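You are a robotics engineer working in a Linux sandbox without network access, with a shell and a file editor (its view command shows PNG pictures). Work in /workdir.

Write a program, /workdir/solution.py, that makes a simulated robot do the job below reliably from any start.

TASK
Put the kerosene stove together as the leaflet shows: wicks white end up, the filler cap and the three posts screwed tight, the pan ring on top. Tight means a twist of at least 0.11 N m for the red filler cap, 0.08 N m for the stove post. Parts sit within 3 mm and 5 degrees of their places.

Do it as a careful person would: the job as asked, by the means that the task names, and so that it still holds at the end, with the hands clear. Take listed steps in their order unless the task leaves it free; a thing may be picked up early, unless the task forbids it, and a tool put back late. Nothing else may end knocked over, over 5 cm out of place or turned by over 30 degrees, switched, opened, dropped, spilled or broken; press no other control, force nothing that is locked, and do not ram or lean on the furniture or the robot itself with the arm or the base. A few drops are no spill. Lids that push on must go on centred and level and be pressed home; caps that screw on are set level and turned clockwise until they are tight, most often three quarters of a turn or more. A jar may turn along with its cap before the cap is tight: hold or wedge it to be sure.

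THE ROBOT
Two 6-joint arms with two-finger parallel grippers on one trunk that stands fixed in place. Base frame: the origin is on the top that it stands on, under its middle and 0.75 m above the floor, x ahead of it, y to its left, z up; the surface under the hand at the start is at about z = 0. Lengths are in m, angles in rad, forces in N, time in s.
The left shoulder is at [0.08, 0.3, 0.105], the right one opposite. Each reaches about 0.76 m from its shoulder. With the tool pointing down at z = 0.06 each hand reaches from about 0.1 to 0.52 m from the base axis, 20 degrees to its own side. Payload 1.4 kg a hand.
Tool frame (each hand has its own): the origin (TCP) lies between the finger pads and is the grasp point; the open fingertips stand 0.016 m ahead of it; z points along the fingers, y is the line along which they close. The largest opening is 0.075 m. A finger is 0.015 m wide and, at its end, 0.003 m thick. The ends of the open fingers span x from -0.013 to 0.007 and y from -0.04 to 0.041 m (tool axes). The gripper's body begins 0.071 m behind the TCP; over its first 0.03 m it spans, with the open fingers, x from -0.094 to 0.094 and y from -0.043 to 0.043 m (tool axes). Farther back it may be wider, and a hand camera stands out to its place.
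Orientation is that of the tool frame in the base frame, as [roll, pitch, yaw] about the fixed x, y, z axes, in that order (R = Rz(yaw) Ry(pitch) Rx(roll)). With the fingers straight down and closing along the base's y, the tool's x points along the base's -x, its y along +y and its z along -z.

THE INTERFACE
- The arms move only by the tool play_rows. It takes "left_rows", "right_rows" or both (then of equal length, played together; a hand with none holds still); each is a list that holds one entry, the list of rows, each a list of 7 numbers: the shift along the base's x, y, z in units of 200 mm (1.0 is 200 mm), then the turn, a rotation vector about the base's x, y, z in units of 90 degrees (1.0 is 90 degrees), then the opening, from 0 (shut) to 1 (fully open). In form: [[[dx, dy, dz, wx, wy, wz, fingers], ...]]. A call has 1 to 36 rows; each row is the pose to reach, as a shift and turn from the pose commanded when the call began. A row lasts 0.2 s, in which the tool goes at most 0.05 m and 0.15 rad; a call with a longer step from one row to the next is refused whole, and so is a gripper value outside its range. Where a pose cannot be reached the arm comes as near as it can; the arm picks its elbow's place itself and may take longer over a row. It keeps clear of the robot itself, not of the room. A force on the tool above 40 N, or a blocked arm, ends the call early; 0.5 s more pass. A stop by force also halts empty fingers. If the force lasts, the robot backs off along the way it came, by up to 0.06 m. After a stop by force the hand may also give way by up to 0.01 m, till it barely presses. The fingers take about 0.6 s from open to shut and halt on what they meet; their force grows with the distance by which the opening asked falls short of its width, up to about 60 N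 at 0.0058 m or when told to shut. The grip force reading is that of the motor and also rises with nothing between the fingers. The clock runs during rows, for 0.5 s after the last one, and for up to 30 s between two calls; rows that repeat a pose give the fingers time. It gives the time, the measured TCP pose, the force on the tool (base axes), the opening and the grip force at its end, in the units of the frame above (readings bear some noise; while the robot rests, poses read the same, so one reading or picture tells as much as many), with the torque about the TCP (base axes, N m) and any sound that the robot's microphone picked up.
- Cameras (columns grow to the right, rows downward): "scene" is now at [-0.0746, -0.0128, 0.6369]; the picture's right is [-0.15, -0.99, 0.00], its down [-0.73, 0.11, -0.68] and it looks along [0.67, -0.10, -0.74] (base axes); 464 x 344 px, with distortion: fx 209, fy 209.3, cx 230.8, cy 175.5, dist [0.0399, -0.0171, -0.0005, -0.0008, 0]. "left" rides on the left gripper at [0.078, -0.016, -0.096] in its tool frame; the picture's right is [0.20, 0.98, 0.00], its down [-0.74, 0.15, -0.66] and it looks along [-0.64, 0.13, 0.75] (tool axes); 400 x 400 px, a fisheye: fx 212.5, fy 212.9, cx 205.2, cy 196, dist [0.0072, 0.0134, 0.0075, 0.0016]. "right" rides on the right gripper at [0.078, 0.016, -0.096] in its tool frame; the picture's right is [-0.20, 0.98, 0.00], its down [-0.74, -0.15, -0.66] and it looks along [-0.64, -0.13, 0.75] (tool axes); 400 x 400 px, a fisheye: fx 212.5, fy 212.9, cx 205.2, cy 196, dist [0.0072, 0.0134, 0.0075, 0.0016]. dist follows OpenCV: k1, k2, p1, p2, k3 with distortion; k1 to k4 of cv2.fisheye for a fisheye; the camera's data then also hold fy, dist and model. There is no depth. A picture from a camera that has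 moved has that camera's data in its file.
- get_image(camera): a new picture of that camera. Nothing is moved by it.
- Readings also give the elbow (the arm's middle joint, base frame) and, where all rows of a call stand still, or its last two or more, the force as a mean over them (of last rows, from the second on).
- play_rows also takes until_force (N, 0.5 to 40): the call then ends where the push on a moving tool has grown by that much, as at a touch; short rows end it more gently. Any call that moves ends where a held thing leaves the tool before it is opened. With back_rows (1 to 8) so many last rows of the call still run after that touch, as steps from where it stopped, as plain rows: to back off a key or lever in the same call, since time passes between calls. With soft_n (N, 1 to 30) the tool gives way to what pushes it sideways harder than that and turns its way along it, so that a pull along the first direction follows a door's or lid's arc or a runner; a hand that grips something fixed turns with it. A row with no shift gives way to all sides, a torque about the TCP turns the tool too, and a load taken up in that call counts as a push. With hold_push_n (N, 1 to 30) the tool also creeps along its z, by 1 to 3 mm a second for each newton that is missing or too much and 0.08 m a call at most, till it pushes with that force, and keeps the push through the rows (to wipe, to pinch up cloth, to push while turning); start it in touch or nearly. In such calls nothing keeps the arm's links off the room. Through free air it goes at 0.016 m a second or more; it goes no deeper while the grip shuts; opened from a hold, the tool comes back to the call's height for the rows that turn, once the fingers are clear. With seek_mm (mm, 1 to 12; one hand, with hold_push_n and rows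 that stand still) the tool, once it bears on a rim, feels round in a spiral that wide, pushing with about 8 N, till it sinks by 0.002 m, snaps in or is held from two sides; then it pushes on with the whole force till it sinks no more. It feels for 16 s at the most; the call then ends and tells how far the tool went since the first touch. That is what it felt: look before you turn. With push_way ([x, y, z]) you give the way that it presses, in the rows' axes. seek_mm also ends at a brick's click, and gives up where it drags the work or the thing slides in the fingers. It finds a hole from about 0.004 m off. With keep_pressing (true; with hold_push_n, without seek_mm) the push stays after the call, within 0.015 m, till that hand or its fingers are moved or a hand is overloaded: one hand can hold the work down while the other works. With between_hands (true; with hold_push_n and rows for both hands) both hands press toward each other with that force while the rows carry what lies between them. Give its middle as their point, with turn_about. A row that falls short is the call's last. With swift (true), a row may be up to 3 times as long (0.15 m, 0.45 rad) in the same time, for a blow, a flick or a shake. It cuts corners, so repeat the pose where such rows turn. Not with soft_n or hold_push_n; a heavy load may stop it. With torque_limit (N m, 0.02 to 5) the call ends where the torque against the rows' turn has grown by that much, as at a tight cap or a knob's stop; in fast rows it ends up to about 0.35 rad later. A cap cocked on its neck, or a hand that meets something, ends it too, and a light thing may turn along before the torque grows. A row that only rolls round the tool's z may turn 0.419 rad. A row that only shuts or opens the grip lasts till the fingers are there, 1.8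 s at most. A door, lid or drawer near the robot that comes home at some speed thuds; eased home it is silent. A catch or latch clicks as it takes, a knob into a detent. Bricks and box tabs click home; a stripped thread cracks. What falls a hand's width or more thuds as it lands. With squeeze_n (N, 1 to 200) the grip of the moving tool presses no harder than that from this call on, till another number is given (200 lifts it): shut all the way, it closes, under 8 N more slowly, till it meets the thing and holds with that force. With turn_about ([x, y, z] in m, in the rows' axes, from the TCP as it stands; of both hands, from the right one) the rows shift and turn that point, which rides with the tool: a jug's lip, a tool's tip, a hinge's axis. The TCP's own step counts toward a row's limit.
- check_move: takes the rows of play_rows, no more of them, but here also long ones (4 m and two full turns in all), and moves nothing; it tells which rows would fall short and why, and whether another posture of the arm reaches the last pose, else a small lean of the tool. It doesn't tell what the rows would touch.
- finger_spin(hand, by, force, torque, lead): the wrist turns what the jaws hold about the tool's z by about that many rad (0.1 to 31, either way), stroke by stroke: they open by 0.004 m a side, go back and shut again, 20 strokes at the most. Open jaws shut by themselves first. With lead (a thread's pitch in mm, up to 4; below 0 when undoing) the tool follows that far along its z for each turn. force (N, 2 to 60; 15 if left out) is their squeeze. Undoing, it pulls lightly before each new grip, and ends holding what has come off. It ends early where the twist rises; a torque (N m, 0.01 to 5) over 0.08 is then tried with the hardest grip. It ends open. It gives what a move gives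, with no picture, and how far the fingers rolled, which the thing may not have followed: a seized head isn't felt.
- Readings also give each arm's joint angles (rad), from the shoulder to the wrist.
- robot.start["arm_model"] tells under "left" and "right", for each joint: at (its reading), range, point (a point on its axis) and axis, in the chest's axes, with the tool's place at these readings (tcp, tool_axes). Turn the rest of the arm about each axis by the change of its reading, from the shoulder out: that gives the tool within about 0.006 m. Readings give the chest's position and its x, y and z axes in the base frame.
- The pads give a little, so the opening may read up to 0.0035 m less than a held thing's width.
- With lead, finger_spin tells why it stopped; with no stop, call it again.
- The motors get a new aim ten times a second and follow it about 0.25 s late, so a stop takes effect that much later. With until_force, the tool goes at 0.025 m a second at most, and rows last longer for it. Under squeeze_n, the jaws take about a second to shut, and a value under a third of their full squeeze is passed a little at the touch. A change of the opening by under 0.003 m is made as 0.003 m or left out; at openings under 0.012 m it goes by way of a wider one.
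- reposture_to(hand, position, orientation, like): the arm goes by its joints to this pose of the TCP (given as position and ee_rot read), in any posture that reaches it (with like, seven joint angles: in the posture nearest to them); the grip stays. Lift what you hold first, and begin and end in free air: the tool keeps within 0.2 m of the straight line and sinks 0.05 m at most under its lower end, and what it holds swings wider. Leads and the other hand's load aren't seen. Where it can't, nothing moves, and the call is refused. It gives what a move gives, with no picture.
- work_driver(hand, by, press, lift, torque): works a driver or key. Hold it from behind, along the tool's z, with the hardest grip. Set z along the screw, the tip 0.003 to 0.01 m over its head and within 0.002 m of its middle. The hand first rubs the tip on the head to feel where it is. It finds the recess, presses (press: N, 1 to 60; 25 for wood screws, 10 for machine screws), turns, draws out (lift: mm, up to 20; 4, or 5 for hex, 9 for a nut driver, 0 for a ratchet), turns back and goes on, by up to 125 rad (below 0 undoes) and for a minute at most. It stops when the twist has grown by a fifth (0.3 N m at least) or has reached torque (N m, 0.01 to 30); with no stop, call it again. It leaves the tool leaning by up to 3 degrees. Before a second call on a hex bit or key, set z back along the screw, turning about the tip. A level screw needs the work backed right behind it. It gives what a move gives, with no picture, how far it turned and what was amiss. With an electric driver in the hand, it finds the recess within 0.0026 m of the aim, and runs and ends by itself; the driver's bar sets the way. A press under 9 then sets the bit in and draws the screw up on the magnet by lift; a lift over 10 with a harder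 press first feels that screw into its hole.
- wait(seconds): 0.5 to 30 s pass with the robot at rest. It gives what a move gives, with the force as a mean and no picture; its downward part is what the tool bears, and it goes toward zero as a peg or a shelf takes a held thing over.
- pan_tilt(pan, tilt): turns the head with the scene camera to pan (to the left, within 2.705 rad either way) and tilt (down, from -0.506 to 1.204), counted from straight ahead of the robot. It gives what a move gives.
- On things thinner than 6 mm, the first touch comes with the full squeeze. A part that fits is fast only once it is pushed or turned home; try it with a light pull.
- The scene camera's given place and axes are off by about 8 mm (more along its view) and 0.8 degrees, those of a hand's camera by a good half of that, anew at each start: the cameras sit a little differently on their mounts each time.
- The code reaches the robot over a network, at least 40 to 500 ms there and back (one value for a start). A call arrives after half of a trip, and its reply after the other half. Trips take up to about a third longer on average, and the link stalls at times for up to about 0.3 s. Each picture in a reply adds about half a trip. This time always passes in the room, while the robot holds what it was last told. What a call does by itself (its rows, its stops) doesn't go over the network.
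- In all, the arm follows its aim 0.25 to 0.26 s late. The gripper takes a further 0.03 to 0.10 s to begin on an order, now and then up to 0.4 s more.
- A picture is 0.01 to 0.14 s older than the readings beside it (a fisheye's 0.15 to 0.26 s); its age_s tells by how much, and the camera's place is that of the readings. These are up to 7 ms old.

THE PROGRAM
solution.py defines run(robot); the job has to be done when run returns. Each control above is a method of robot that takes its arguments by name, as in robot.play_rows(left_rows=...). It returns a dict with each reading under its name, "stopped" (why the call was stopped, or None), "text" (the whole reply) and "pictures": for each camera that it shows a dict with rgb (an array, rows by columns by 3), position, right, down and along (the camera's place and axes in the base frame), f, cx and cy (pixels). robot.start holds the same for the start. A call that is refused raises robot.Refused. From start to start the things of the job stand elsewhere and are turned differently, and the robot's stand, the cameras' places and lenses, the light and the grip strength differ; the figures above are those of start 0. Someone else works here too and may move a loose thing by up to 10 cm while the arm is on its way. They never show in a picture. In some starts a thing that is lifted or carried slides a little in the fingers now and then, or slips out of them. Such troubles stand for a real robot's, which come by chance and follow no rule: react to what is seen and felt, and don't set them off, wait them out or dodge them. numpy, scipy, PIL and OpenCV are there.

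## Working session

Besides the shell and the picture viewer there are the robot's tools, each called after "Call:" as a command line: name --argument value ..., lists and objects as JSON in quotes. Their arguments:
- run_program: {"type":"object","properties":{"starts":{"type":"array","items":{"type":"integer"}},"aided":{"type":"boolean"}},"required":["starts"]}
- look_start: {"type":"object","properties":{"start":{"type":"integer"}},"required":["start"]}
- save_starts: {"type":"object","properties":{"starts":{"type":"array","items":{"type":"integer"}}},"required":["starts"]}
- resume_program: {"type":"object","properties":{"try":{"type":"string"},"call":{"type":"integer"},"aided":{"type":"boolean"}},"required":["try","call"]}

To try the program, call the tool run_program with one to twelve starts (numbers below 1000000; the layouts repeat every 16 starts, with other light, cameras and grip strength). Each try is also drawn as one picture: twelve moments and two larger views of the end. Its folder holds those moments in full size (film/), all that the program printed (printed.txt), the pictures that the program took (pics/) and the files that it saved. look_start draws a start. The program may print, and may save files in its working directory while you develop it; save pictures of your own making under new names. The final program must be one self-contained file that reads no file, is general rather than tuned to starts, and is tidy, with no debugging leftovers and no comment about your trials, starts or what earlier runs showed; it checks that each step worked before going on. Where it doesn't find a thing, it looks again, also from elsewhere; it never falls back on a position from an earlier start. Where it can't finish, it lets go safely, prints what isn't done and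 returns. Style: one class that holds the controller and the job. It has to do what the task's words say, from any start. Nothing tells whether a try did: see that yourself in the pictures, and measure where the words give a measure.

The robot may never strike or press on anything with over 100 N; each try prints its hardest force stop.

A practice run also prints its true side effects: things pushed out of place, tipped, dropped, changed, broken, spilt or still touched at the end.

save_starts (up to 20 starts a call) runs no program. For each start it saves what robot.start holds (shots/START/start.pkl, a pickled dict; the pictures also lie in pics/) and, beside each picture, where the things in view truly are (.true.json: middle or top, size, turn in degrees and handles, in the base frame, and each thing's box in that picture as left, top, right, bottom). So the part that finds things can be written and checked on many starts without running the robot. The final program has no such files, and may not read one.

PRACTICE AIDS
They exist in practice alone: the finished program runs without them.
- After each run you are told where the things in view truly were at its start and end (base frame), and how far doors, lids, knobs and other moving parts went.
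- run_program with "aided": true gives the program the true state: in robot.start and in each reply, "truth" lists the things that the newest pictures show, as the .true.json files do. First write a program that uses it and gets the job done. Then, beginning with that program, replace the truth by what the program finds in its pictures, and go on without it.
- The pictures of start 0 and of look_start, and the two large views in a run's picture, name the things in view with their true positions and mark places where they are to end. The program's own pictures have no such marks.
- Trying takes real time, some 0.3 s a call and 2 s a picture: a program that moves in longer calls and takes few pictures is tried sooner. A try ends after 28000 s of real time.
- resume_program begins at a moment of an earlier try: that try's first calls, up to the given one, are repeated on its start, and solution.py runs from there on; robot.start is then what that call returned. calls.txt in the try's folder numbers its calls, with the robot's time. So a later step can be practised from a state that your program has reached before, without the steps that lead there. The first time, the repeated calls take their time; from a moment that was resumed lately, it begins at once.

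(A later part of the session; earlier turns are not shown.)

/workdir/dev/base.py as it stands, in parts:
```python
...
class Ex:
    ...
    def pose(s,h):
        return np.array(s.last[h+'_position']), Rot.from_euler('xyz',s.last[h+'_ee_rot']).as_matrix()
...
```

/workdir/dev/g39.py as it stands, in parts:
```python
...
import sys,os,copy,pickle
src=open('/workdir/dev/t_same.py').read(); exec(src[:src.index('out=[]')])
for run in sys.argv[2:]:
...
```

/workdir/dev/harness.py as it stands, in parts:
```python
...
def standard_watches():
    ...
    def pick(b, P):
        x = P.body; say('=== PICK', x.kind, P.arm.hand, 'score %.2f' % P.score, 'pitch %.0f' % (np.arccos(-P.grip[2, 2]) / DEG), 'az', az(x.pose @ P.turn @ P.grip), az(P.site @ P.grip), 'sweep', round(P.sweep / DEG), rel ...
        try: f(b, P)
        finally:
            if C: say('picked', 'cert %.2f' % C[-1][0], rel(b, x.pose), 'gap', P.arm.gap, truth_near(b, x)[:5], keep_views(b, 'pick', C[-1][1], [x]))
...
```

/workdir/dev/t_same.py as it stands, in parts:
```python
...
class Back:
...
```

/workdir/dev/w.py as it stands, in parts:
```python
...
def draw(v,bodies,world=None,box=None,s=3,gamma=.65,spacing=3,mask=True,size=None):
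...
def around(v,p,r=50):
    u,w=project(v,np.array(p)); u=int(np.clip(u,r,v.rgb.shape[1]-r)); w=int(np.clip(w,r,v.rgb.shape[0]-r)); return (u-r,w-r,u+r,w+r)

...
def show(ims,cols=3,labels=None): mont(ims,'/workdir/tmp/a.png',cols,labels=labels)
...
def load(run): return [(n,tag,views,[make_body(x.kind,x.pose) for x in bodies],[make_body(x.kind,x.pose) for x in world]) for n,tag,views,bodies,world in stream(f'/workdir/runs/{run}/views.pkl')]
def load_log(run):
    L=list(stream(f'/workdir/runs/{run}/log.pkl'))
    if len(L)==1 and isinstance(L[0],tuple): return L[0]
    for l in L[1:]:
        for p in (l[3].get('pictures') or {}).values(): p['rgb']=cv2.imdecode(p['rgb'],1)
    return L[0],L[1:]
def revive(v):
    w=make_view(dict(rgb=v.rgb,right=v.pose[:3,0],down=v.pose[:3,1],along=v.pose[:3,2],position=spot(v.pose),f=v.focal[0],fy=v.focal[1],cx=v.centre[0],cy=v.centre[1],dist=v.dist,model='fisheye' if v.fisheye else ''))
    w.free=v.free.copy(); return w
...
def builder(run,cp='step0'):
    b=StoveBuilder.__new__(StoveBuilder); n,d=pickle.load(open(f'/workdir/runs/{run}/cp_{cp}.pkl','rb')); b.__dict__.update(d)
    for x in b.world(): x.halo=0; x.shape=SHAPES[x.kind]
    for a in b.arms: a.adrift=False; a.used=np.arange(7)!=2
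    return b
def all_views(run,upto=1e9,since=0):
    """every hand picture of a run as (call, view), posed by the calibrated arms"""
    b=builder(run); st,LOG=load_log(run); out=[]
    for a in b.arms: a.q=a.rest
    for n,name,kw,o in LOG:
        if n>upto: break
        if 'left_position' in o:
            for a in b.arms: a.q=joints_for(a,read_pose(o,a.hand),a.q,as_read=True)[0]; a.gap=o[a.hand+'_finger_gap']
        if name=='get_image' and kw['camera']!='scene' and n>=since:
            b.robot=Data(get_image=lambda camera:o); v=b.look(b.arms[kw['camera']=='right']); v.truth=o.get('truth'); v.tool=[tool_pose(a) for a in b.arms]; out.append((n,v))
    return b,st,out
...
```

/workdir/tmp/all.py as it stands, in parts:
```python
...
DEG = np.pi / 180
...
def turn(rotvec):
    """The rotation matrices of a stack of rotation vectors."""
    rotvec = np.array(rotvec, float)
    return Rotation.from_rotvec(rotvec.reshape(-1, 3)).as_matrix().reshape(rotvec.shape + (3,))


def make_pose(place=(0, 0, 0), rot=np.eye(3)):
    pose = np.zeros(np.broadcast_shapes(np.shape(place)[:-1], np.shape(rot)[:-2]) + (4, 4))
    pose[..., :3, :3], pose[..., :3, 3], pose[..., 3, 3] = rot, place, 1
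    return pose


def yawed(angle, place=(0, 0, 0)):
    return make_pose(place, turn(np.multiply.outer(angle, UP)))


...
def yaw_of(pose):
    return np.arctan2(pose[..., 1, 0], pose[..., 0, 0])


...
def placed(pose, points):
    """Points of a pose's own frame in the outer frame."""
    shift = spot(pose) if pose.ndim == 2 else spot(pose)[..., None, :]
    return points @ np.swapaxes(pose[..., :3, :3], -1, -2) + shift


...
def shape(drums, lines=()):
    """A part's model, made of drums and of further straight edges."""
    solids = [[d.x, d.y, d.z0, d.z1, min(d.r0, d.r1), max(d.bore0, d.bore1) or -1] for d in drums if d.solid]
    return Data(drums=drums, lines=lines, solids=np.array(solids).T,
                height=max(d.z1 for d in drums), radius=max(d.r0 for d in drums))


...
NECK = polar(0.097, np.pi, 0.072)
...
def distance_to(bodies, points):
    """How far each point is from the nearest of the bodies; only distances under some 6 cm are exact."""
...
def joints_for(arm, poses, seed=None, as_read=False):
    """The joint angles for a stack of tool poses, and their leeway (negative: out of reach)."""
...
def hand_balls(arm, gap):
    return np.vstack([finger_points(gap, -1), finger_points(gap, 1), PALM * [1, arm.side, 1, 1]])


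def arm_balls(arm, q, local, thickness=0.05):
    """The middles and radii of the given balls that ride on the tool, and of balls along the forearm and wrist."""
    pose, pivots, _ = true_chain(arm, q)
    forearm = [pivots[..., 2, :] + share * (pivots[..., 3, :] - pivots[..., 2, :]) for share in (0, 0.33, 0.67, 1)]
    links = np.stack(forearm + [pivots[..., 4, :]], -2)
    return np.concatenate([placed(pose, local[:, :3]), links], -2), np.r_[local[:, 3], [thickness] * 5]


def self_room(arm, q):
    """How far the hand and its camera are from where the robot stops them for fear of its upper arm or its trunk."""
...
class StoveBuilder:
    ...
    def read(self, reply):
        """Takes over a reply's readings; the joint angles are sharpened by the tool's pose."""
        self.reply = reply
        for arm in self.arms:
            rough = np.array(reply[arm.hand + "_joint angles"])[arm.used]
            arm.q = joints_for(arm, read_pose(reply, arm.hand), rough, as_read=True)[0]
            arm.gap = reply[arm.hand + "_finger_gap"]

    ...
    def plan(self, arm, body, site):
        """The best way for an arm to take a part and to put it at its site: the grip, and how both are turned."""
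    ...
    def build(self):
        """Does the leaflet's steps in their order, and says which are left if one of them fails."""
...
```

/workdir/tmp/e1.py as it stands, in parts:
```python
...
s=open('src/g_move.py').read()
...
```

```bash
cd /workdir && cat > dev/g43.py <<'EOF'
# g43.py RUN CALL...: the two views of find_held with the fitted outline
exec(open('/workdir/dev/w.py').read())
run=sys.argv[1]; want=[int(a) for a in sys.argv[2:]]; ims=[[],[]]; lab=[[],[]]
for n,tag,views,bodies,world in load(run):
    if n in want:
        for k,v in enumerate(views[:2]):
            v=revive(v); x=bodies[0]; p=placed(x.pose,np.array([0,0,min(.03,x.shape.height/2)]))
            ims[k].append(draw(v,bodies,world+bodies,around(v,p,55),size=330,spacing=5)); lab[k].append(f'{n} {tag}')
show(ims[0]+ims[1],len(ims[0]),lab[0]+lab[1])
EOF
python3 dev/g43.py 027_start117 429 436 445 453
```

```text
(no output)
```

View /workdir/tmp/a.png

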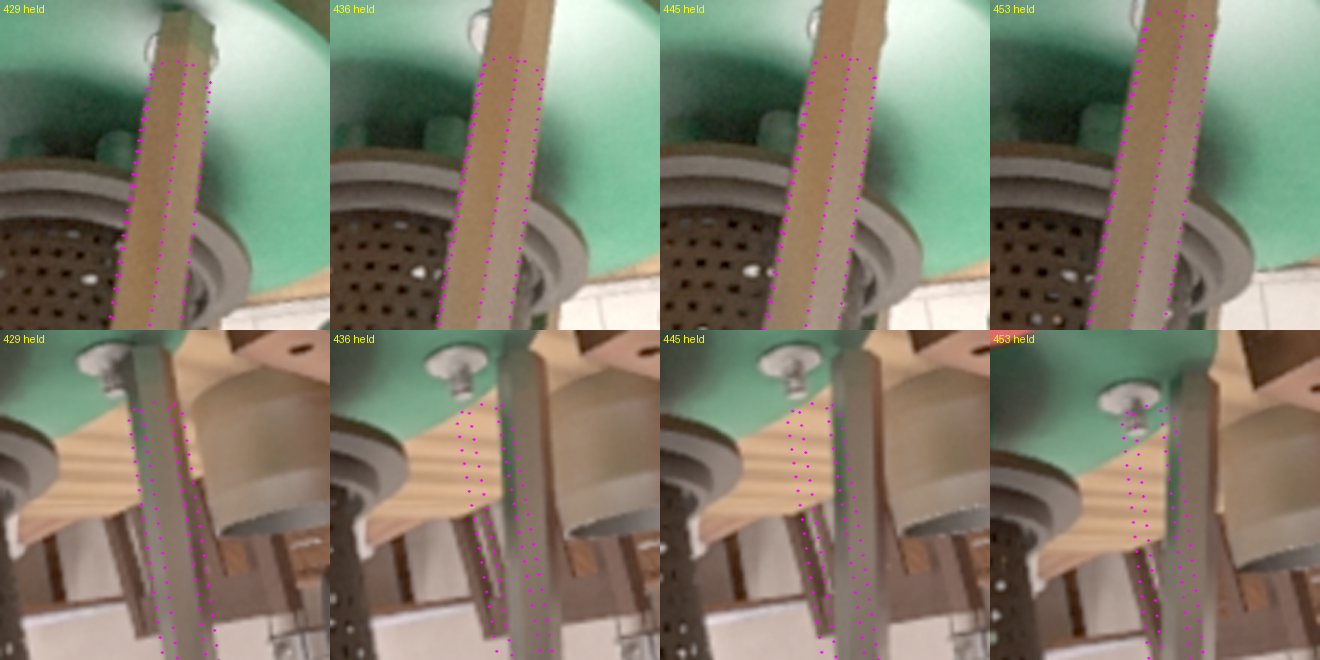

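```bash
cd /workdir && cat > dev/g44.py <<'EOF'
import glob,re,numpy as np,collections
num=lambda s:np.array([float(x) for x in s.replace(',',' ').split()])
NOM=dict(cap=13,wick=46,narrow=74,wide=76,spreader=21,post=124,shield=86,ring=14)
D=collections.defaultdict(list)
for f in sorted(glob.glob('/workdir/runs/*/log.txt')):
    r=f.split('/')[-2]
    if int(r[:3]) not in (13,15,16,26,27): continue
    kind=None; first=True; prev=None
    for l in open(f):
        m=re.search(r'=== PICK (\w+)',l)
        if m: kind=m[1]; first=True; continue
        m=re.match(r"\[(\d+)\] find_held .*?\[\((\d+), (\d+)\), \((\d+), (\d+)\)\], 'at', array\(\[([^\]]*)\]\), 'pinch', array\(\[([^\]]*)\]\)",l)
        if m and kind:
            p=num(m[7]); D[kind].append((r,int(m[1]),first,p,int(m[2])/max(1,int(m[3])),int(m[4])/max(1,int(m[5])),num(m[6]),None if first else p-prev)); first=False; prev=p
for k,X in D.items():
    F=[x for x in X if x[2]]; z=np.array([x[3][2]-NOM[k] for x in F])
    print(k,len(X),len(F),'first dz pct',np.percentile(z,[0,1,5,50,95,99,100]).round(1),'own',np.percentile([x[4] for x in X],[0,1,5,50]).round(2),'side',np.percentile([x[5] for x in X],[0,1,5,50]).round(2))
    for x in sorted(F,key=lambda x:-abs(x[3][2]-NOM[k]))[:3]: print('     ',x[0],x[1],x[3],'%.2f %.2f'%x[4:6])
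EOF
python3 dev/g44.py; sed 's/array//g; s/  */ /g' runs/027_start114/log.txt | awk '/=== PICK post/{n++} n>=1' | grep -v "stroke calls\|settle calls" | cut -c1-190 | grep -B22 -A22 "won't go on" | head -70
```

```text
cap 178 61 first dz pct [-3.1 -2.7 -2.4  0.7  4.2  6.4  8.9] own [0.74 0.77 0.82 0.94] side [0.33 0.38 0.5  0.81]
      027_start127 45 [ 2.1 -0.2 21.9] 0.87 0.83
      013_start16 40 [ 2.2  0.3 17.8] 0.78 0.65
      027_start126 39 [ 0.9 -0.9 17.4] 0.79 0.75
wick 1534 346 first dz pct [-5.6 -4.9 -3.9 -0.4  3.1  4.8  5.7] own [0.   0.   0.5  0.81] side [0.   0.   0.5  0.83]
      026_start110 250 [-0.7 -0.4 51.7] 0.84 0.88
      013_start17 217 [-1.4  0.  40.4] 0.82 0.87
      013_start18 459 [-1.2 -1.2 40.9] 0.92 0.88
narrow 149 52 first dz pct [-2.5 -1.5  0.1  2.8  5.5  5.8  5.9] own [0.62 0.65 0.69 0.8 ] side [0.38 0.42 0.55 0.75]
      027_start114 257 [-0.8  1.  79.9] 0.87 0.85
      016_start62 267 [-1.2 -0.2 79.8] 0.80 0.78
      016_start53 283 [ 0.1  1.2 79.5] 0.68 0.91
wide 153 52 first dz pct [-3.8 -3.7 -2.6  0.9  4.3  5.4  5.9] own [0.66 0.72 0.75 0.87] side [0.26 0.3  0.44 0.68]
      015_start32 285 [  2.9 -46.8  81.9] 0.85 0.86
      026_start107 332 [ 1.7 48.7 81. ] 0.88 0.56
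      015_start33 289 [ 3.1 48.5 80.7] 0.82 0.67
spreader 155 52 first dz pct [1.1 1.4 1.9 4.3 6.7 7.  7.3] own [0.62 0.66 0.73 0.85] side [0.47 0.53 0.63 0.87]
      027_start124 334 [-2.  -0.  28.3] 0.90 0.72
      016_start57 343 [-3.9 -0.3 27.8] 0.88 0.60
      026_start101 305 [-2.7 -0.7 27.7] 0.83 0.66
post 591 153 first dz pct [-7.3 -6.4 -4.7  0.3  6.   9.7 12.2] own [0.12 0.3  0.72 0.87] side [0.21 0.26 0.64 0.89]
      013_start21 467 [  0.6  -1.2 136.2] 0.88 0.90
      015_start44 534 [  2.8   0.6 134.9] 0.83 0.92
      016_start53 511 [  1.1   1.4 132.5] 0.84 0.92
shield 153 47 first dz pct [-4.9 -4.5 -3.6 -0.4  2.4 10.1 12.3] own [0.37 0.47 0.56 0.81] side [0.18 0.21 0.34 0.78]
      015_start32 607 [  0.8 -59.9  98.3] 0.88 0.55
      015_start32 569 [ -3.3 -64.1  93.5] 0.55 0.20
      016_start59 683 [  4.  -60.9  81.1] 0.94 0.98
ring 202 47 first dz pct [-3.8 -3.2 -2.1  1.6  5.6  9.3 11.6] own [0.35 0.38 0.45 0.68] side [0.39 0.4  0.44 0.56]
      027_start118 642 [29.7 52.7 25.6] 0.77 0.63
      016_start50 642 [27.5 50.8 20.6] 0.70 0.71
      016_start48 562 [29.2 48.2 19.7] 0.77 0.52
[407] travel calls 1 cpu 0.8 ('left', ([-3.6, 4.9, 3.7]), 't', 1045.9)
[409] glide calls 1 cpu 0.0 ('left', True, ([-0.2, 4. , 2. , 0.7, -0.2, 1.4]))
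[411] find_held calls 2 cpu 1.7 ('reg 290/418 276/348 324/382 303/415', [(166, 191), (83, 114)], 'at', ([-43. , 83.3, 90.2, 1. , 0.8, -38.8]), 'pinch', ([ -4.1, -0.7, 123.9]), '', '')
[412] glide calls 1 cpu 0.0 ('left', True, ([ 0.8, 3.7, 1.9, 0.6, -0.5, 1.1]))
[424] find_held calls 2 cpu 1.6 ('reg 273/336 300/413', [(162, 191), (97, 113)], 'at', ([-40.9, 82. , 87.9, -1.5, -1.6, -32.2]), 'pinch', ([ -3.7, -0.9, 124.1]), '', '')
[425] glide calls 1 cpu 0.0 ('left', True, ([ 0.8, 2. , 1. , 0.6, -0.4, 1.3]))
[434] find_held calls 2 cpu 1.6 ('reg 259/333 306/413', [(173, 191), (85, 116)], 'at', ([-44.5, 78.7, 84.1, -1.1, -1.1, -34. ]), 'pinch', ([ -3.7, -0.9, 124.1]), '', '')
[446] glide calls 1 cpu 0.0 ('left', True, ([ 2.4, -0.7, 9. , -0.7, -2. , 0.7]))
[448] find_held calls 2 cpu 1.6 ('reg 260/341 308/400', [(178, 197), (93, 114)], 'at', ([-43.5, 78.8, 75.9, 1.2, -0.3, -38.7]), 'pinch', ([ -3.1, -0.7, 124.1]), '', '')
[449] glide calls 1 cpu 0.0 ('left', True, ([ 1.2, -0.3, -4.4, 0.6, -0. , 0.7]))
[451] find_held calls 2 cpu 1.6 ('reg 267/331 309/414', [(172, 194), (79, 115)], 'at', ([-43. , 79.6, 82.6, 0.5, 0.2, -39.7]), 'pinch', ([ -3.2, -0.8, 124.3]), '', '')
[457] find_held calls 2 cpu 1.4 ('reg 268/337 307/412', [(174, 197), (95, 115)], 'at', ([-44.8, 79.4, 82.8, -0.1, 1. , -37.3]), 'pinch', ([ -3.1, -0.6, 124. ]), '', '')
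[460] glide calls 1 cpu 0.0 ('left', True, ([ 0.3, -0.4, 9.2, -0.4, -1.5, 0.5]))
[462] find_held calls 2 cpu 1.5 ('reg 258/353 307/399', [(169, 196), (89, 116)], 'at', ([-42.1, 76.9, 76. , 0.1, -1.6, -39.2]), 'pinch', ([ -3.7, -0.8, 124. ]), '', '')
[463] glide calls 1 cpu 0.0 ('left', True, ([ 0.7, -2.2, -3.2, 0.6, 0.2, 0.3]))
[465] find_held calls 2 cpu 1.5 ('reg 272/343 309/412', [(181, 196), (96, 119)], 'at', ([-45.2, 75.7, 83.7, 0.6, 0.6, -40. ]), 'pinch', ([ -3.6, -0.7, 124.1]), '', '')
[472] glide calls 1 cpu 0.0 ('left', True, ([ 0.3, -0.1, 8.9, -0.6, -1.5, 0.1]))
[474] find_held calls 2 cpu 1.6 ('reg 259/349 298/397', [(175, 195), (88, 116)], 'at', ([-41.5, 76.4, 76.1, -0.1, -1.7, -39.4]), 'pinch', ([ -3.5, -0.8, 123.9]), '', '')
[475] glide calls 1 cpu 0.0 ('left', True, ([ 0. , -1.9, -4. , 0.5, 0.1, 0.2]))
[477] find_held calls 2 cpu 1.6 ('reg 290/364 307/411', [(177, 196), (86, 116)], 'at', ([-43.9, 78.2, 82.8, 0.5, 0.4, -40.4]), 'pinch', ([ -3.2, -0.7, 124.1]), '', '')
[479] glide calls 1 cpu 0.0 ('left', True, ([-1. , -0.9, 9.4, -0.6, -1.1, -0.2]))
[481] find_held calls 2 cpu 1.5 ('reg 271/362 305/397', [(173, 196), (91, 116)], 'at', ([-44.2, 78.5, 75.8, 0.1, -0.3, -39.6]), 'pinch', ([ -3.7, -0.8, 123.9]), '', '')
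[481] PRINT the post won't go on
[482] lift calls 1 cpu 0.0 ('left', 0.029, 'z', 0.238)
[483] travel calls 1 cpu 0.0 ('left', ([ 4.5, -0.4, 0.3]), 't', 1167.9)
[484] travel calls 1 cpu 0.5 ('right', ([-1.1, -1.8, -1.9]), 't', 1173.0)
[486] find_stove calls 4 cpu 0.9 (([305.7, 8. , 9. , 0. , 0. , -4.3]), 'reg 220/269 244/281')
[487] travel calls 1 cpu 0.5 ('right', ([-0.3, 0.1, 1.2]), 't', 1179.9)
[489] travel calls 1 cpu 0.0 ('left', ([-1.8, 3.1, 2.2]), 't', 1184.2)
[491] glide calls 1 cpu 0.0 ('left', True, ([-1.4, 1.5, 0.8, 0.3, -0. , -0. ]))
[493] find_held calls 2 cpu 1.6 ('reg 306/403 264/329 259/333 317/416', [(165, 196), (89, 116)], 'at', ([-48.2, 80.1, 89.4, 0.4, 0.3, -39.7]), 'pinch', ([ -3.7, -0.8, 123.4]), '', '')
[497] find_held calls 2 cpu 1.6 ('reg 282/349 308/417', [(182, 197), (89, 117)], 'at', ([-46.2, 77.1, 88. , 0.3, -0.1, -39.8]), 'pinch', ([ -3.5, -0.7, 124. ]), '', '')
[499] glide calls 1 cpu 0.0 ('left', True, ([ 4. , -3.9, 2.6, -0.3, -0.8, 0.5]))
[501] find_held calls 2 cpu 1.5 ('reg 273/352 289/387', [(171, 199), (92, 116)], 'at', ([-46.5, 78. , 68.8, 0.2, 0.3, -39. ]), 'pinch', ([ -0.5, -0.7, 123.5]), '', '')
[501] put calls 15 cpu 6.1 ('t', 1202.0)
[502] travel calls 1 cpu 0.5 ('right', ([ 2.5, -0.2, -1.5]), 't', 1209.5)
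[527] !! play_rows {'stopped': 'stopped in row 23 (left hand): the torque grew by the amount asked; the commanded pose is now the measured one', 'stopped in row 23 (left hand)': 'the torque 
[532] set_fingers calls 1 cpu 0.0 ('left', 'gap', 0.0281, 0.0)
[533] lift calls 1 cpu 0.0 ('left', 0.04, 'z', 0.237)
[535] SEAT post reg 462/541 228/267 cert 0.57 [ 0.6 0.4 0.6 0.1 -0. -1.1] mine [305.5 9.2 -5.3] t 1359.4 
[535] checkpoint step12
[535] === PICK post right score 1.31 pitch 50 az 57 50 sweep 120 [172.7 -68.2 -0. ] t 1359.4
[536] travel calls 1 cpu 0.0 ('right', ([ 5.9, -2.3, 8. ]), 't', 1366.8)
[538] glide calls 1 cpu 0.0 ('right', True, ([ 4. , -1.4, 3.2, -0.1, -1.2, -0.2]))
[541] set_fingers calls 1 cpu 0.0 ('right', 'gap', 0.014, 32.0)
```

```bash
cd /workdir && cat > dev/g45.py <<'EOF'
# g45.py RUN CALL...: the two views of find_held with the part and the tank drawn, close up
exec(open('/workdir/dev/w.py').read())
run=sys.argv[1]; want=[int(a) for a in sys.argv[2:]]; ims=[[],[]]; lab=[[],[]]
for n,tag,views,bodies,world in load(run):
    if n in want:
        for k,v in enumerate(views[:2]):
            v=revive(v); x=bodies[0]; p=placed(x.pose,np.array([0,0,-.005]))
            ims[k].append(draw(v,bodies+world[:1],world+bodies,around(v,p,28),size=330,spacing=2.5)); lab[k].append(f'{n} {tag}')
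show(ims[0]+ims[1],len(ims[0]),lab[0]+lab[1])
EOF
python3 dev/g45.py 027_start114 434 448 477 497; sed 's/array//g; s/  */ /g' runs/027_start114/log.txt | grep "SEAT" | cut -c1-150
```

```text
[97] SEAT cap reg 332/418 190/251 cert 0.74 [ 0.9 0.7 -0.1 -0.2 -0.4 0. ] mine [304.4 6.9 -1.6] t 304.6 
[124] SEAT wick reg 477/537 380/491 cert 0.94 [ 0.4 0.5 -0.5 -0.2 0.1 -0. ] mine [304.4 6.6 -4.3] t 355.1 
[148] SEAT wick reg 412/498 324/448 cert 1.05 [ 0.1 0.4 0.1 -0.1 0.1 0. ] mine [306.4 6.9 -4.5] t 400.1 
[169] SEAT wick reg 458/519 374/449 cert 1.04 [ 0.3 -0.3 -0.2 0.2 -0. -0. ] mine [304.8 6.6 -4.5] t 444.2 
[198] SEAT wick reg 451/534 362/415 cert 0.91 [-0.2 0.3 -0.1 -0. -0.1 -0. ] mine [305.5 7. -4.5] t 497.7 
[220] SEAT wick reg 470/525 286/375 cert 0.98 [-0.1 -0.2 0.2 0.1 -0.1 -0. ] mine [305.8 6.8 -4.3] t 543.9 
[245] SEAT wick reg 469/524 348/422 cert 0.88 [ 0.2 0.3 -0.3 -0.1 0.1 0. ] mine [304.3 7.4 -4.4] t 591.8 
[269] SEAT narrow reg 291/360 319/342 cert 0.66 [ 0.6 -0.7 0.2 -0.1 0.2 -0. ] mine [305.9 8.3 -4.3] t 638.3 
[290] SEAT wide reg 254/330 272/320 cert 0.66 [ 0.5 -0.2 -0.2 -0.1 0.2 0. ] mine [304.9 7.6 -4.3] t 685.7 
[316] SEAT spreader reg 301/387 388/449 cert 0.70 [ 1.5 -1.1 -1. -0.2 -0.2 0. ] mine [304.7 7.2 -4.4] t 736.5 
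[397] SEAT post reg 157/207 152/192 cert 0.70 [-0.5 -1.1 -0.7 0. 0.5 -0.7] mine [305.4 7.1 -3.7] t 1016.1 
[535] SEAT post reg 462/541 228/267 cert 0.57 [ 0.6 0.4 0.6 0.1 -0. -1.1] mine [305.5 9.2 -5.3] t 1359.4 
[604] SEAT post reg 319/372 405/501 cert 0.57 [ 0.7 -0.5 -0.3 0.3 -0.1 -12.4] mine [306.9 10.9 -6.8] t 1581.9 
[630] SEAT shield reg 296/354 431/510 cert 0.68 [ 0.7 0.3 -0.7 0.3 0.3 0. ] mine [308.1 10.3 -6.6] t 1635.4 
[661] SEAT ring reg 231/305 307/341 cert 0.59 [ 1.1 -0.5 -0.5 0.8 0.1 0. ] mine [307.3 11.9 -6.9] t 1702.7 
```

View /workdir/tmp/a.png

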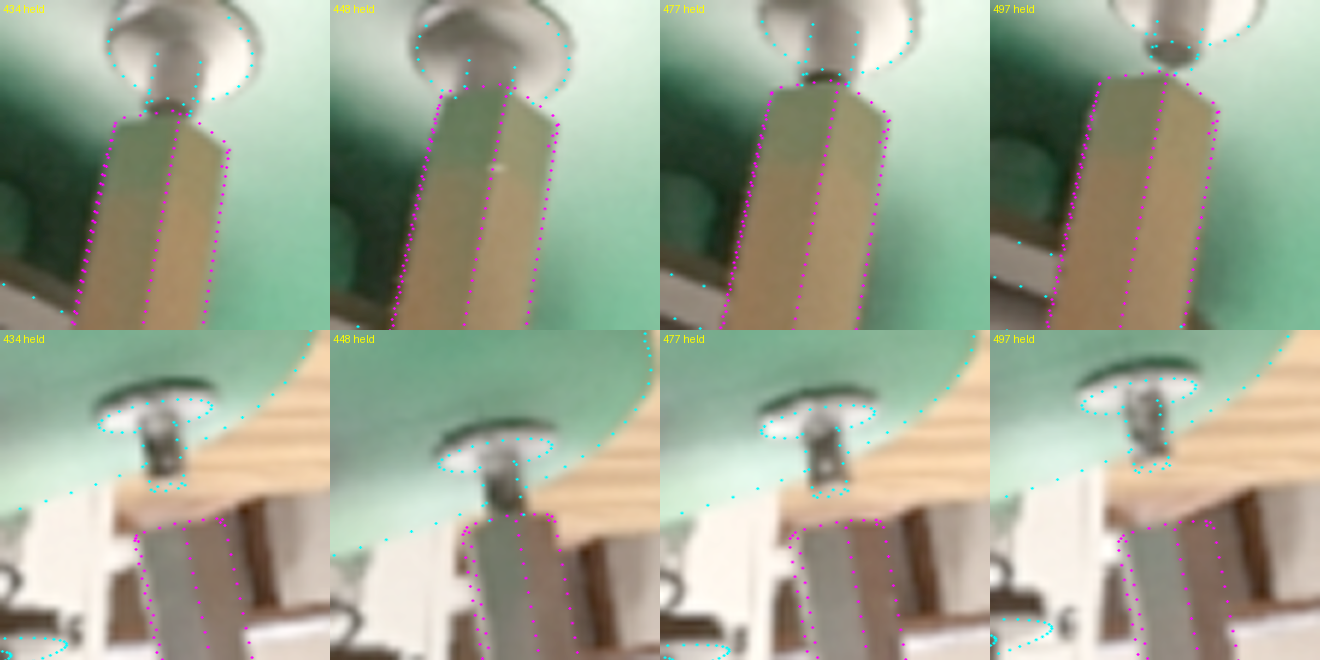

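```bash
cd /workdir && cat dev/t_same.py; df -h /workdir | tail -1; du -sh runs tmp
```

```text
# t_same.py FILE_A FILE_B RUN: both programs against a run's recorded replies; prints how far their calls agree
import sys,pickle,numpy as np,cv2,time
def stream(path):
    with open(path,'rb') as f:
        while True:
            try: yield pickle.load(f)
            except EOFError: return
class End(Exception): pass
class Back:
    class Refused(Exception): pass
    def __init__(s,run):
        L=list(stream(f'/workdir/runs/{run}/log.pkl')); s.start=L[0]; s.L=L[1:]; s.i=0; s.calls=[]; s.same=0
    def __getattr__(s,name):
        def call(**kw):
            s.calls.append((name,kw))
            for j in range(s.i,min(s.i+8,len(s.L))):
                n,nm,k,o=s.L[j]
                if nm==name and k.get('camera')==kw.get('camera') and ('left_rows' in k)==('left_rows' in kw):
                    s.i=j+1; o=dict(o); s.same+=diff((nm,k),(name,kw))<1e-4
                    if o.get('pictures'): o['pictures']={c:{**p,'rgb':cv2.imdecode(p['rgb'],1)} for c,p in o['pictures'].items()}
                    return o
            raise End
        return call
def diff(a,b):
    if a[0]!=b[0] or set(a[1])!=set(b[1]): return 9
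    d=0
    for k in a[1]:
        x,y=a[1][k],b[1][k]
        d=max(d,9*(x!=y) if isinstance(x,str) else 9 if np.shape(x)!=np.shape(y) else np.abs(np.array(x,float)-np.array(y,float)).max())
    return d
out=[]
for f in sys.argv[1:-1]:
    G={}; exec(compile(open(f).read(),f,'exec'),G); R=Back(sys.argv[-1])
    try: G['run'](R)
    except End: pass
    out.append(R.calls); print(f,len(R.calls),'calls;',R.same,'as recorded, of',len(R.L))
if len(out)>1:
    D=[diff(a,b) for a,b in zip(*out)]; print('max diff',max(D),'first over 1e-6',next((i for i,d in enumerate(D) if d>1e-6),None))
/dev/vda        252G   23G   59G  28% /
18G	runs
3.7G	tmp
```

```bash
cd /workdir && cat > dev/g46.py <<'EOF'
# g46.py PROGRAM RUN...: plays runs back and saves each find_held problem
import sys,os,copy,pickle
src=open('/workdir/dev/t_same.py').read(); exec(src[:src.index('out=[]')])
for run in sys.argv[2:]:
    G={}; exec(compile(open(sys.argv[1]).read(),'p','exec'),G); B=G['StoveBuilder']; R=Back(run); G['print']=lambda *a:None; Data=G['Data']
    F=open(f'/workdir/tmp/held_{run}.pkl','wb'); S=dict(on=None,n=0,put=0)
    fh,tr,put=B.find_held,G['track'],B.put
    def pack(v): return Data(**{k:(x.astype(np.uint8) if k=='rgb' else x.astype(np.float16) if k=='grain' else x) for k,x in vars(v).items() if k not in('smooth','brass','arm')})
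    def track(body,views,world,cov):
        rec=None
        if S['on'] is not None and len(views)==2:
            b,arm=S['on']; rec=dict(run=run,call=len(R.calls),n=S['n'],put=S['put'],kind=body.kind,believed=body.pose,views=[pack(v) for v in views],world=[(x.kind,x.pose) for x in world],cov=cov,tool=G['tool_pose'](arm),tank=b.tank.pose); S['n']+=1
        tr(body,views,world,cov)
        if rec: rec['found']=body.pose; pickle.dump(rec,F)
    def find_held(b,arm,*a):
        S['on']=(b,arm)
        try: return fh(b,arm,*a)
        finally: S['on']=None
    def put2(b,P): S['n']=0; S['put']+=1; return put(b,P)
    G['track']=track; B.find_held=find_held; B.put=put2
    try: G['StoveBuilder'](R).build()
    except End: pass
    F.close(); print(run,R.same,len(R.L),flush=True)
EOF
cat old/src_027/[a-z]_*.py > old/clean_027.py
export OMP_NUM_THREADS=1 OPENBLAS_NUM_THREADS=1
(python3 dev/g46.py old/clean_027.py 027_start117 027_start112 027_start113 027_start114 027_start115 027_start116 > tmp/g46a.txt 2>&1 &)
(python3 dev/g46.py old/clean_027.py 027_start118 027_start119 027_start124 027_start125 027_start126 > tmp/g46b.txt 2>&1 &)
cat > tmp/q.py <<'EOF'
exec(open('/workdir/dev/w.py').read())
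st,L=load_log('027_start127')
for n,name,kw,o in L:
    if n in (26,27,28,34,36,37) or 76<=n<=86:
        if name=='play_rows' and 'left_rows' in kw: print(n,o['time_s'],np.array(o['left_position']),'F',o['left_ft_force'],'M',o['left_moment'],o['left_finger_gap'],o['left_grasp_force'],np.array(o['left_joint angles']), {k:v for k,v in o.items() if 'sound' in k or 'heard' in k})
ims=[L[i][3]['pictures'] for i in range(len(L)) if L[i][1]=='get_image' and L[i][0] in (14,32,33,35)]
show([list(p.values())[0]['rgb'] for p in ims],4)
EOF
python3 tmp/q.py; ls runs/027_start127 runs/027_start127/film
```

```text
27 78.1 [0.327  0.1722 0.112 ] F [-1.6, 0.3, -2.1] M [-0.02, -0.06, 0.04] 0.048 0.1 [ 0.459 -0.138  0.     2.019  0.85   1.712  0.473] {}
28 78.9 [0.3252 0.1729 0.1124] F [-0.5, -0.2, -1.8] M [-0.05, -0.03, 0.07] 0.048 0.0 [ 0.459 -0.14   0.     2.016  0.859  1.707  0.454] {}
34 92.5 [0.3017 0.1764 0.071 ] F [0.9, 1.2, -1.6] M [-0.01, 0.06, -0.05] 0.048 0.1 [ 0.595 -0.239  0.     2.283  0.702  1.967  0.864] {}
36 95.6 [0.3069 0.1753 0.0373] F [-1.5, 0.6, 1.1] M [0.13, -0.03, 0.01] 0.048 0.1 [ 0.599 -0.183  0.     2.382  0.536  1.986  0.88 ] {}
37 97.1 [0.3069 0.1752 0.0374] F [-1.0, 1.5, 1.1] M [0.02, -0.02, -0.02] 0.029 30.1 [ 0.599 -0.182  0.     2.382  0.536  1.986  0.88 ] {}
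76 226.8 [ 0.1635 -0.0062  0.1011] F [-1.8, 0.7, -3.5] M [-0.07, 0.11, 0.03] 0.0285 30.0 [ 1.148 -0.18   0.     2.166  0.553  1.297 -0.335] {}
77 231.2 [ 0.1543 -0.0104  0.0929] F [-0.1, 1.0, -1.2] M [-0.04, 0.05, 0.0] 0.0385 0.1 [1.426 0.099 0.    1.859 1.049 2.112 1.408] {}
78 239.1 [ 0.159  -0.006   0.0986] F [0.3, -2.5, -2.5] M [-0.04, 0.2, -0.03] 0.0288 30.6 [ 1.272 -0.194  0.     2.182  0.536  1.655  0.215] {}
79 242.5 [ 0.1558 -0.0081  0.0928] F [0.0, 1.5, -0.8] M [-0.04, 0.0, -0.05] 0.0387 0.1 [1.421 0.093 0.    1.868 1.045 2.114 1.401] {}
80 246.2 [ 0.1561 -0.0096  0.0945] F [1.3, 2.7, -0.8] M [0.12, -0.03, -0.23] 0.0288 30.4 [ 1.405 -0.023  0.     1.998  0.833  2.059  1.075] {}
81 249.0 [ 0.1588 -0.0106  0.0882] F [0.4, 1.0, -0.8] M [0.01, 0.02, -0.02] 0.0387 0.1 [1.415 0.129 0.    1.845 1.072 2.121 1.484] {}
82 254.3 [ 0.1626 -0.0095  0.0949] F [-0.3, -1.7, -0.3] M [-0.11, -0.05, 0.32] 0.0288 29.6 [ 1.276 -0.183  0.     2.196  0.503  1.7    0.302] {}
83 257.7 [ 0.1596 -0.0115  0.0884] F [0.4, -1.0, -0.4] M [0.0, 0.03, 0.05] 0.0387 0.0 [1.415 0.124 0.    1.852 1.059 2.124 1.487] {}
84 263.1 [ 0.1728 -0.0034  0.0954] F [1.2, 0.4, -0.4] M [-0.14, 0.07, 0.36] 0.0285 27.5 [ 1.265 -0.192  0.     2.199  0.51   1.749  0.312] {}
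85 264.2 [ 0.1679 -0.0044  0.095 ] F [0.3, -0.7, -0.6] M [-0.03, -0.05, 0.09] 0.0387 0.8 [ 1.271 -0.192  0.     2.199  0.511  1.723  0.278] {}
86 267.0 [ 0.169  -0.0047  0.124 ] F [0.3, 0.4, -2.1] M [-0.05, -0.02, -0.09] 0.0385 0.2 [ 1.276 -0.19   0.     2.075  0.656  1.752  0.337] {}
runs/027_start127:
calls.txt
cp_step0.pkl
film
film.png
log.pkl
log.txt
pics
printed.txt
solution.py
views.pkl

runs/027_start127/film:
00_0s.png
01_30s.png
02_51s.png
03_100s.png
04_132s.png
05_161s.png
06_204s.png
07_254s.png
08_322s.png
09_403s.png
10_476s.png
11_577s.png
```

View /workdir/tmp/a.png

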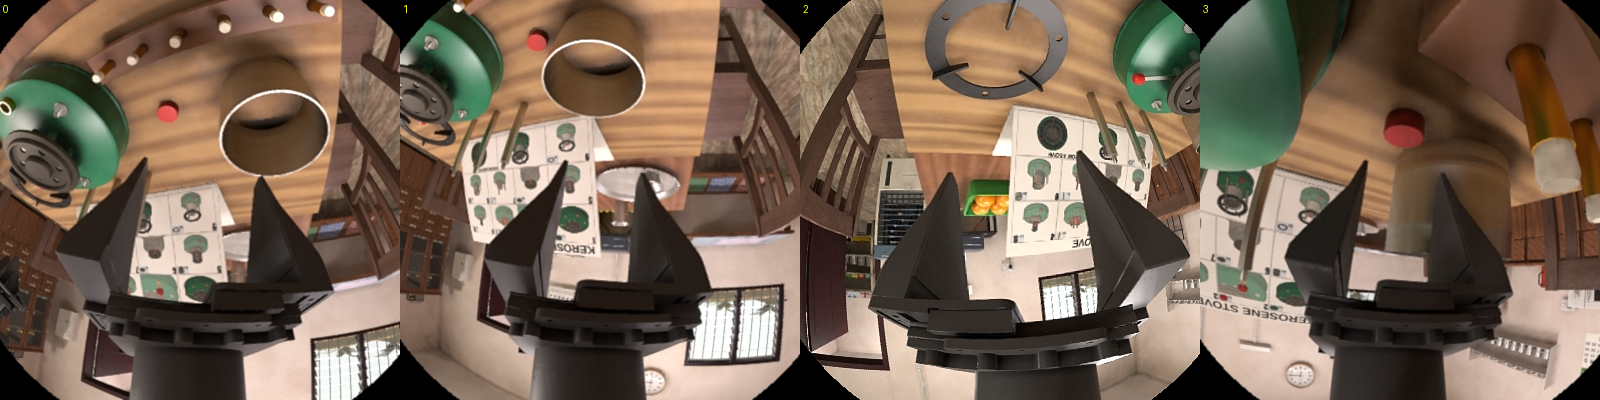

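```bash
cd /workdir && cat > dev/g47.py <<'EOF'
# twist about the vertical at the end of each screwing stroke
import glob,re,sys,pickle,numpy as np
def stream(path):
    with open(path,'rb') as f:
        while True:
            try: yield pickle.load(f)
            except EOFError: return
want=sys.argv[1]
for d in sorted(glob.glob('/workdir/runs/02[67]_*')):
    S=[];kind=None;yaw=[];k=0
    for l in open(d+'/log.txt'):
        m=re.search(r'=== PICK (\w+) (\w+)',l)
        if m:
            if S and kind==want: break
            kind,hand=m[1],m[2]
        m=re.match(r"\[(\d+)\] stroke calls \d+ cpu \S+ \((\w+), (-?\d+), '(\w?)', (\d+).*array\(\[([^\]]*)\]",l)
        if m and kind==want: S.append((int(m[1]),m[2]=='True',int(m[3]),m[4],int(m[5]),hand,[float(x) for x in m[6].split(',')]))
    if not S: continue
    M={}
    for x in stream(d+'/log.pkl'):
        if isinstance(x,tuple):
            if x[0]>S[-1][0]: break
            if x[1]=='play_rows': M[x[0]]=x[3]
    free=[M[s[0]][s[5]+'_moment'][2] for s in S if s[3]=='']
    print(d[-3:],S[0][5][0],'free %.2f'%np.median(free),' '.join('%s%s%d:%.2f'%(s[3],'' if s[1] else '!',s[2],M[s[0]][s[5]+'_moment'][2]) for s in S if s[3]),'off',np.round(S[-1][6][:3]),'grip',M[S[-1][0]][S[-1][5]+'_grasp_force'])
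EOF
python3 dev/g47.py cap; python3 dev/g47.py post; cat tmp/g46?.txt
```

```text
100 r free 0.05 F60:0.04 F59:0.01 F59:0.05 F!51:-0.25 X59:0.22 X58:0.14 off [5. 0. 2.] grip 28.1
101 l free 0.04 F!58:0.05 X58:0.33 X59:0.15 off [ 4. -2.  0.] grip 28.7
102 l free 0.04 F59:0.06 F!7:-0.09 X58:0.23 F!0:-0.01 X58:0.32 F!2:-0.20 X58:0.25 F!6:-0.28 X58:0.38 F58:0.26 F58:0.31 X58:0.30 off [ 4. -3.  1.] grip 27.9
103 l free 0.02 F60:0.04 F!7:-0.23 X58:0.35 F58:0.48 F!0:0.00 X58:0.26 F!3:-0.26 X58:0.21 F58:0.42 F58:0.31 X58:0.28 off [ 1. -2.  3.] grip 29.1
104 r free 0.04 F60:0.03 F59:-0.01 F59:0.09 F!8:-0.16 X59:0.12 off [ 5. -4.  2.] grip 29.4
105 l free 0.04 F59:0.08 F!8:-0.01 X59:0.30 F!4:-0.28 X58:0.19 F58:0.22 F57:0.20 F58:0.15 F58:0.18 X58:0.29 off [ 8. -5.  0.] grip 26.8
106 l free 0.04 F!58:0.09 X55:0.74 X56:0.57 off [12. -5.  3.] grip 27.9
107 l free 0.05 F120:0.01 F!34:-0.26 X58:0.29 X58:0.33 off [ 6. -1. -0.] grip 27.7
108 l free 0.02 F!50:-0.09 X57:0.27 X57:0.33 off [11. -1.  1.] grip 29.4
109 l free 0.03 F!59:0.03 X58:0.30 X58:0.17 off [ 6. -4.  1.] grip 27.1
110 l free 0.04 F!15:-0.09 X59:0.11 X58:0.55 off [ 2. -2.  1.] grip 29.4
111 l free 0.04 F!87:-0.18 X57:0.38 X58:0.21 off [4. 0. 1.] grip 29.0
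112 r free 0.05 F60:0.04 F60:-0.02 F!18:-0.20 X59:0.08 X59:0.33 off [1. 2. 2.] grip 25.9
113 l free 0.03 F59:0.04 F!9:-0.18 X58:0.19 F!14:0.09 X58:0.46 X58:0.18 off [ 2. -3.  1.] grip 26.3
114 l free 0.04 F!57:-0.01 X57:0.39 X53:0.83 off [14.  2.  2.] grip 27.4
115 l free 0.04 F59:0.05 F!8:-0.11 X59:0.19 F!10:-0.12 X59:0.21 F!16:-0.14 X59:0.10 X57:0.43 off [13. -7.  3.] grip 26.8
116 r free 0.05 F60:0.01 F59:0.05 F60:0.04 F59:0.09 F!11:-0.16 X59:0.18 X59:0.32 off [4. 1. 2.] grip 27.9
117 l free 0.04 F!17:-0.09 X59:0.18 X59:0.22 off [ 6. -3.  1.] grip 27.3
118 l free 0.03 F!44:-0.30 X55:0.65 X59:0.15 off [3. 0. 0.] grip 27.7
119 l free 0.02 F60:0.12 F!5:-0.21 X57:0.27 F56:0.47 F58:0.17 F57:0.28 F58:0.32 F!1:-0.03 X57:0.37 X55:0.73 off [10. -2.  2.] grip 28.1
124 l free 0.03 F!34:-0.18 X58:0.30 X57:0.29 off [12. -2.  1.] grip 29.1
125 l free 0.02 F!37:-0.27 X59:0.35 X58:0.29 off [ 2. -2.  1.] grip 27.9
126 l free 0.04 F59:0.05 F!32:-0.19 X58:0.34 X59:0.21 off [-1.  2.  0.] grip 28.2
127 l free 0.04 F119:0.03 F59:-0.03 F!15:-0.23 X58:0.32 X56:0.36 off [15.  4. -6.] grip 27.5
100 r free 0.06 F!62:-0.01 X22:0.28 X22:0.28 off [3. 2. 2.] grip 30.8
101 l free 0.05 F!61:0.01 X22:0.29 X22:0.30 off [2. 1. 5.] grip 31.2
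102 l free 0.06 F!33:-0.03 X22:0.45 X22:0.33 off [ 4. -2.  4.] grip 31.7
103 r free 0.04 F!31:-0.10 X22:0.41 X22:0.43 off [3. 3. 4.] grip 32.0
104 r free 0.03 F!31:-0.06 X22:0.36 X22:0.32 off [2. 3. 1.] grip 31.4
105 r free 0.00 F!16:-0.08 X23:0.27 X23:0.32 off [3. 2. 2.] grip 29.7
106 l free 0.06 F!35:-0.03 X22:0.23 X22:0.29 off [ 4. -2.  4.] grip 29.3
107 l free 0.05 F!65:0.03 X22:0.26 X22:0.28 off [ 3. -1.  2.] grip 29.8
108 l free 0.02 F!39:-0.10 X22:0.40 X22:0.40 off [ 4. -4.  4.] grip 31.1
109 r free 0.02 F!26:-0.21 X23:0.26 X23:0.23 off [6. 3. 8.] grip 30.2
110 l free 0.04 F!34:-0.08 X22:0.34 X22:0.36 off [ 4. -2.  4.] grip 30.8
111 l free 0.06 F!63:-0.09 X22:0.30 X22:0.28 off [ 3. -2.  1.] grip 29.9
112 r free 0.02 F!29:-0.23 X22:0.39 X22:0.33 off [4. 3. 4.] grip 32.0
113 r free 0.03 F!21:-0.11 X23:0.38 X23:0.29 off [4. 3. 6.] grip 29.2
114 l free 0.05 F!36:-0.05 X23:0.22 X22:0.29 off [ 5. -2. -2.] grip 28.8
115 l free 0.06 F!34:-0.06 X22:0.28 X22:0.32 off [ 4. -2.  6.] grip 28.6
116 r free 0.03 F!57:-0.07 X23:0.32 X23:0.35 off [ 1. -0.  2.] grip 33.2
117 l free 0.04 F!34:-0.03 X22:0.32 X22:0.35 off [ 2. -2. -2.] grip 32.5
118 l free 0.04 F!29:0.00 X22:0.37 X22:0.27 off [ 3. -0.  4.] grip 33.8
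119 r free 0.04 F!29:0.02 X22:0.32 X22:0.35 off [-0.  0. -3.] grip 33.2
124 l free 0.01 F!36:-0.08 X23:0.20 X23:0.33 off [2. 2. 6.] grip 29.1
125 l free 0.03 F!23:-0.19 X22:0.29 X22:0.32 off [2. 1. 2.] grip 32.0
126 l free 0.06 F!36:-0.01 X22:0.21 X22:0.31 off [ 5. -4.  5.] grip 29.9
```

```bash
cd /workdir && cat > tmp/q.py <<'EOF'
exec(open('/workdir/dev/w.py').read())
b=builder('027_start127'); cap=[x for x in b.loose if x.kind=='cap'][0]; sh=[x for x in b.loose if x.kind=='shield'][0]; site=make_pose(NECK*[1,1,0])
def report():
    for arm in b.arms:
        P=b.plan(arm,cap,site); G=cap.pose@P.turn@P.grip; q,m=joints_for(arm,G); local=hand_balls(arm,.048); mid,rad=arm_balls(arm,q,local)
        R=[(round(1000*(distance_to([x],mid)-rad).min()),x.kind,int((distance_to([x],mid)-rad).argmin()),len(rad)) for x in b.world() if x is not cap]
        print(arm.hand,'score %.2f'%P.score,'pitch',round(np.arccos(-P.grip[2,2])/DEG),'az',round(yaw_of(G@yawed(np.pi))/DEG),'margin %.2f'%m,sorted(R)[:3],'self %.3f'%self_room(arm,q))
        return q
q=report()
sh.pose=b.tank.pose@make_pose([.368-.27,.276,0]); arm=b.arms[0]; mid,rad=arm_balls(arm,q,hand_balls(arm,.048)); print('moved shield room',(distance_to([sh],mid)-rad).min())
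report()
EOF
python3 tmp/q.py; cat > dev/g48.py <<'EOF'
import glob,re,numpy as np,collections
D=collections.defaultdict(list)
for f in sorted(glob.glob('/workdir/runs/*/log.txt')):
    r=f.split('/')[-2]
    if int(r[:3]) not in (15,16,26,27): continue
    kind=None
    for l in open(f):
        m=re.search(r'=== PICK (\w+) \w+ score (\S+)',l)
        if m: kind,sc=m[1],float(m[2])
        m=re.match(r"\[(\d+)\] settle calls (\d+) cpu \S+ .*?\[([^\]]*)\]",l)
        if m and kind: D[kind].append((float(m[3].split()[2]),r,m[1],sc)); kind=None
for k,X in D.items(): print(k,len(X),np.percentile([x[0] for x in X],[0,1,5,50,95,99,100]).round(1),'score',np.percentile([x[3] for x in X],[0,5,25,50]).round(1),max(X))
EOF
python3 dev/g48.py; grep -h "PICK cap" runs/0[12][5-7]_*/log.txt | awk '$7<0.5{print $5,$7,$9,$11,$12,$14}' | tr '\n' ';'; cat tmp/g46?.txt
```

```text
left score -1.85 pitch 32 az 20 margin 0.66 [(7, 'tank', 81, 87), (13, 'rack', 81, 87), (18, 'wick', 80, 87)] self 0.127
moved shield room -0.002903964845045388
left score -4.17 pitch 20 az -120 margin 0.32 [(3, 'shield', 67, 87), (29, 'tank', 53, 87), (36, 'rack', 20, 87)] self 0.127
cap 50 [-2.4 -1.7 -0.8  1.4  4.3  7.1  9.2] score [-2.2 -1.9 -1.5 -1.3] (9.2, '027_start127', '36', -1.86)
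wick 276 [-3.7 -3.  -1.9  1.   4.1  5.4  6. ] score [1.5 1.6 1.6 1.7] (6.0, '016_start57', '191', 1.58)
narrow 47 [-2.  -1.4 -0.1  2.9  4.9  5.5  5.7] score [1.8 1.9 2.  2. ] (5.7, '016_start62', '258', 1.99)
wide 47 [-3.5 -3.3 -2.5  1.1  4.4  4.9  4.9] score [1.6 1.6 1.6 1.6] (4.9, '026_start107', '323', 1.65)
spreader 46 [-0.1  0.2  0.7  2.4  4.8  5.1  5.2] score [1.2 1.6 1.7 1.7] (5.2, '026_start105', '424', 1.69)
post 147 [-7.  -5.8 -4.2  0.5  5.9  7.   7.8] score [-1.7  0.8  1.   1. ] (7.8, '026_start105', '607', 0.81)
shield 43 [-5.7 -4.1 -1.8  0.2  2.5  6.   7.8] score [-0.4  0.   0.   0.3] (7.8, '015_start32', '597', -0.14)
ring 48 [-3.8 -3.6 -3.2  1.7  4.7  5.3  5.4] score [0.4 1.2 1.6 1.7] (5.4, '016_start48', '553', 1.65)
right -1.48 32 30 0 60;left -1.09 32 20 0 60;left -1.15 32 20 0 60;left -1.32 32 20 0 60;right -1.45 32 30 0 60;left -1.32 32 20 0 60;left -1.31 32 20 0 60;left -1.13 32 20 0 60;left -1.18 32 20 0 60;left -1.87 32 20 -30 120;left -1.02 32 20 0 60;left -1.83 32 20 -30 120;right -1.51 32 30 0 60;left -1.18 32 20 0 60;right -1.43 32 30 0 60;left -1.37 32 20 0 60;left -1.17 32 20 0 60;left -2.20 32 20 20 60;right -2.14 20 60 -180 60;left -2.24 32 -60 20 60;right -2.15 20 60 -180 60;left -2.40 32 30 20 60;left -2.53 32 30 20 60;left -2.54 32 30 20 60;left -1.23 32 20 0 60;left -1.11 32 20 0 60;left -1.85 32 20 -30 120;left -1.02 32 20 0 60;left -1.19 32 20 0 60;left -1.84 32 20 -30 120;right -1.49 32 30 0 60;left -1.34 32 20 0 60;left -1.24 32 20 0 60;left -1.11 32 20 0 60;right -1.46 32 30 0 60;right -1.10 32 -1 0 60;left -1.25 32 20 0 60;left -1.10 32 20 0 60;left -1.85 32 20 -30 120;left -1.00 32 20 0 60;left -1.44 32 20 0 60;left -1.19 32 20 0 60;left -1.86 32 20 -30 120;right -1.49 32 30 0 60;left -1.10 32 20 0 60;left -1.19 32 20 0 60;left -1.38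 32 20 0 60;right -1.46 32 30 0 60;left -1.34 32 20 0 60;left -1.27 32 20 0 60;left -1.17 32 20 0 60;left -1.07 32 -50 0 60;left -1.03 32 20 0 60;left -1.40 32 20 0 60;left -1.15 32 20 0 60;left -1.85 32 20 -30 120;left -1.86 32 20 -30 120;left -2.22 32 30 0 60;left -2.24 32 30 0 60;left -2.04 32 30 0 60;
```

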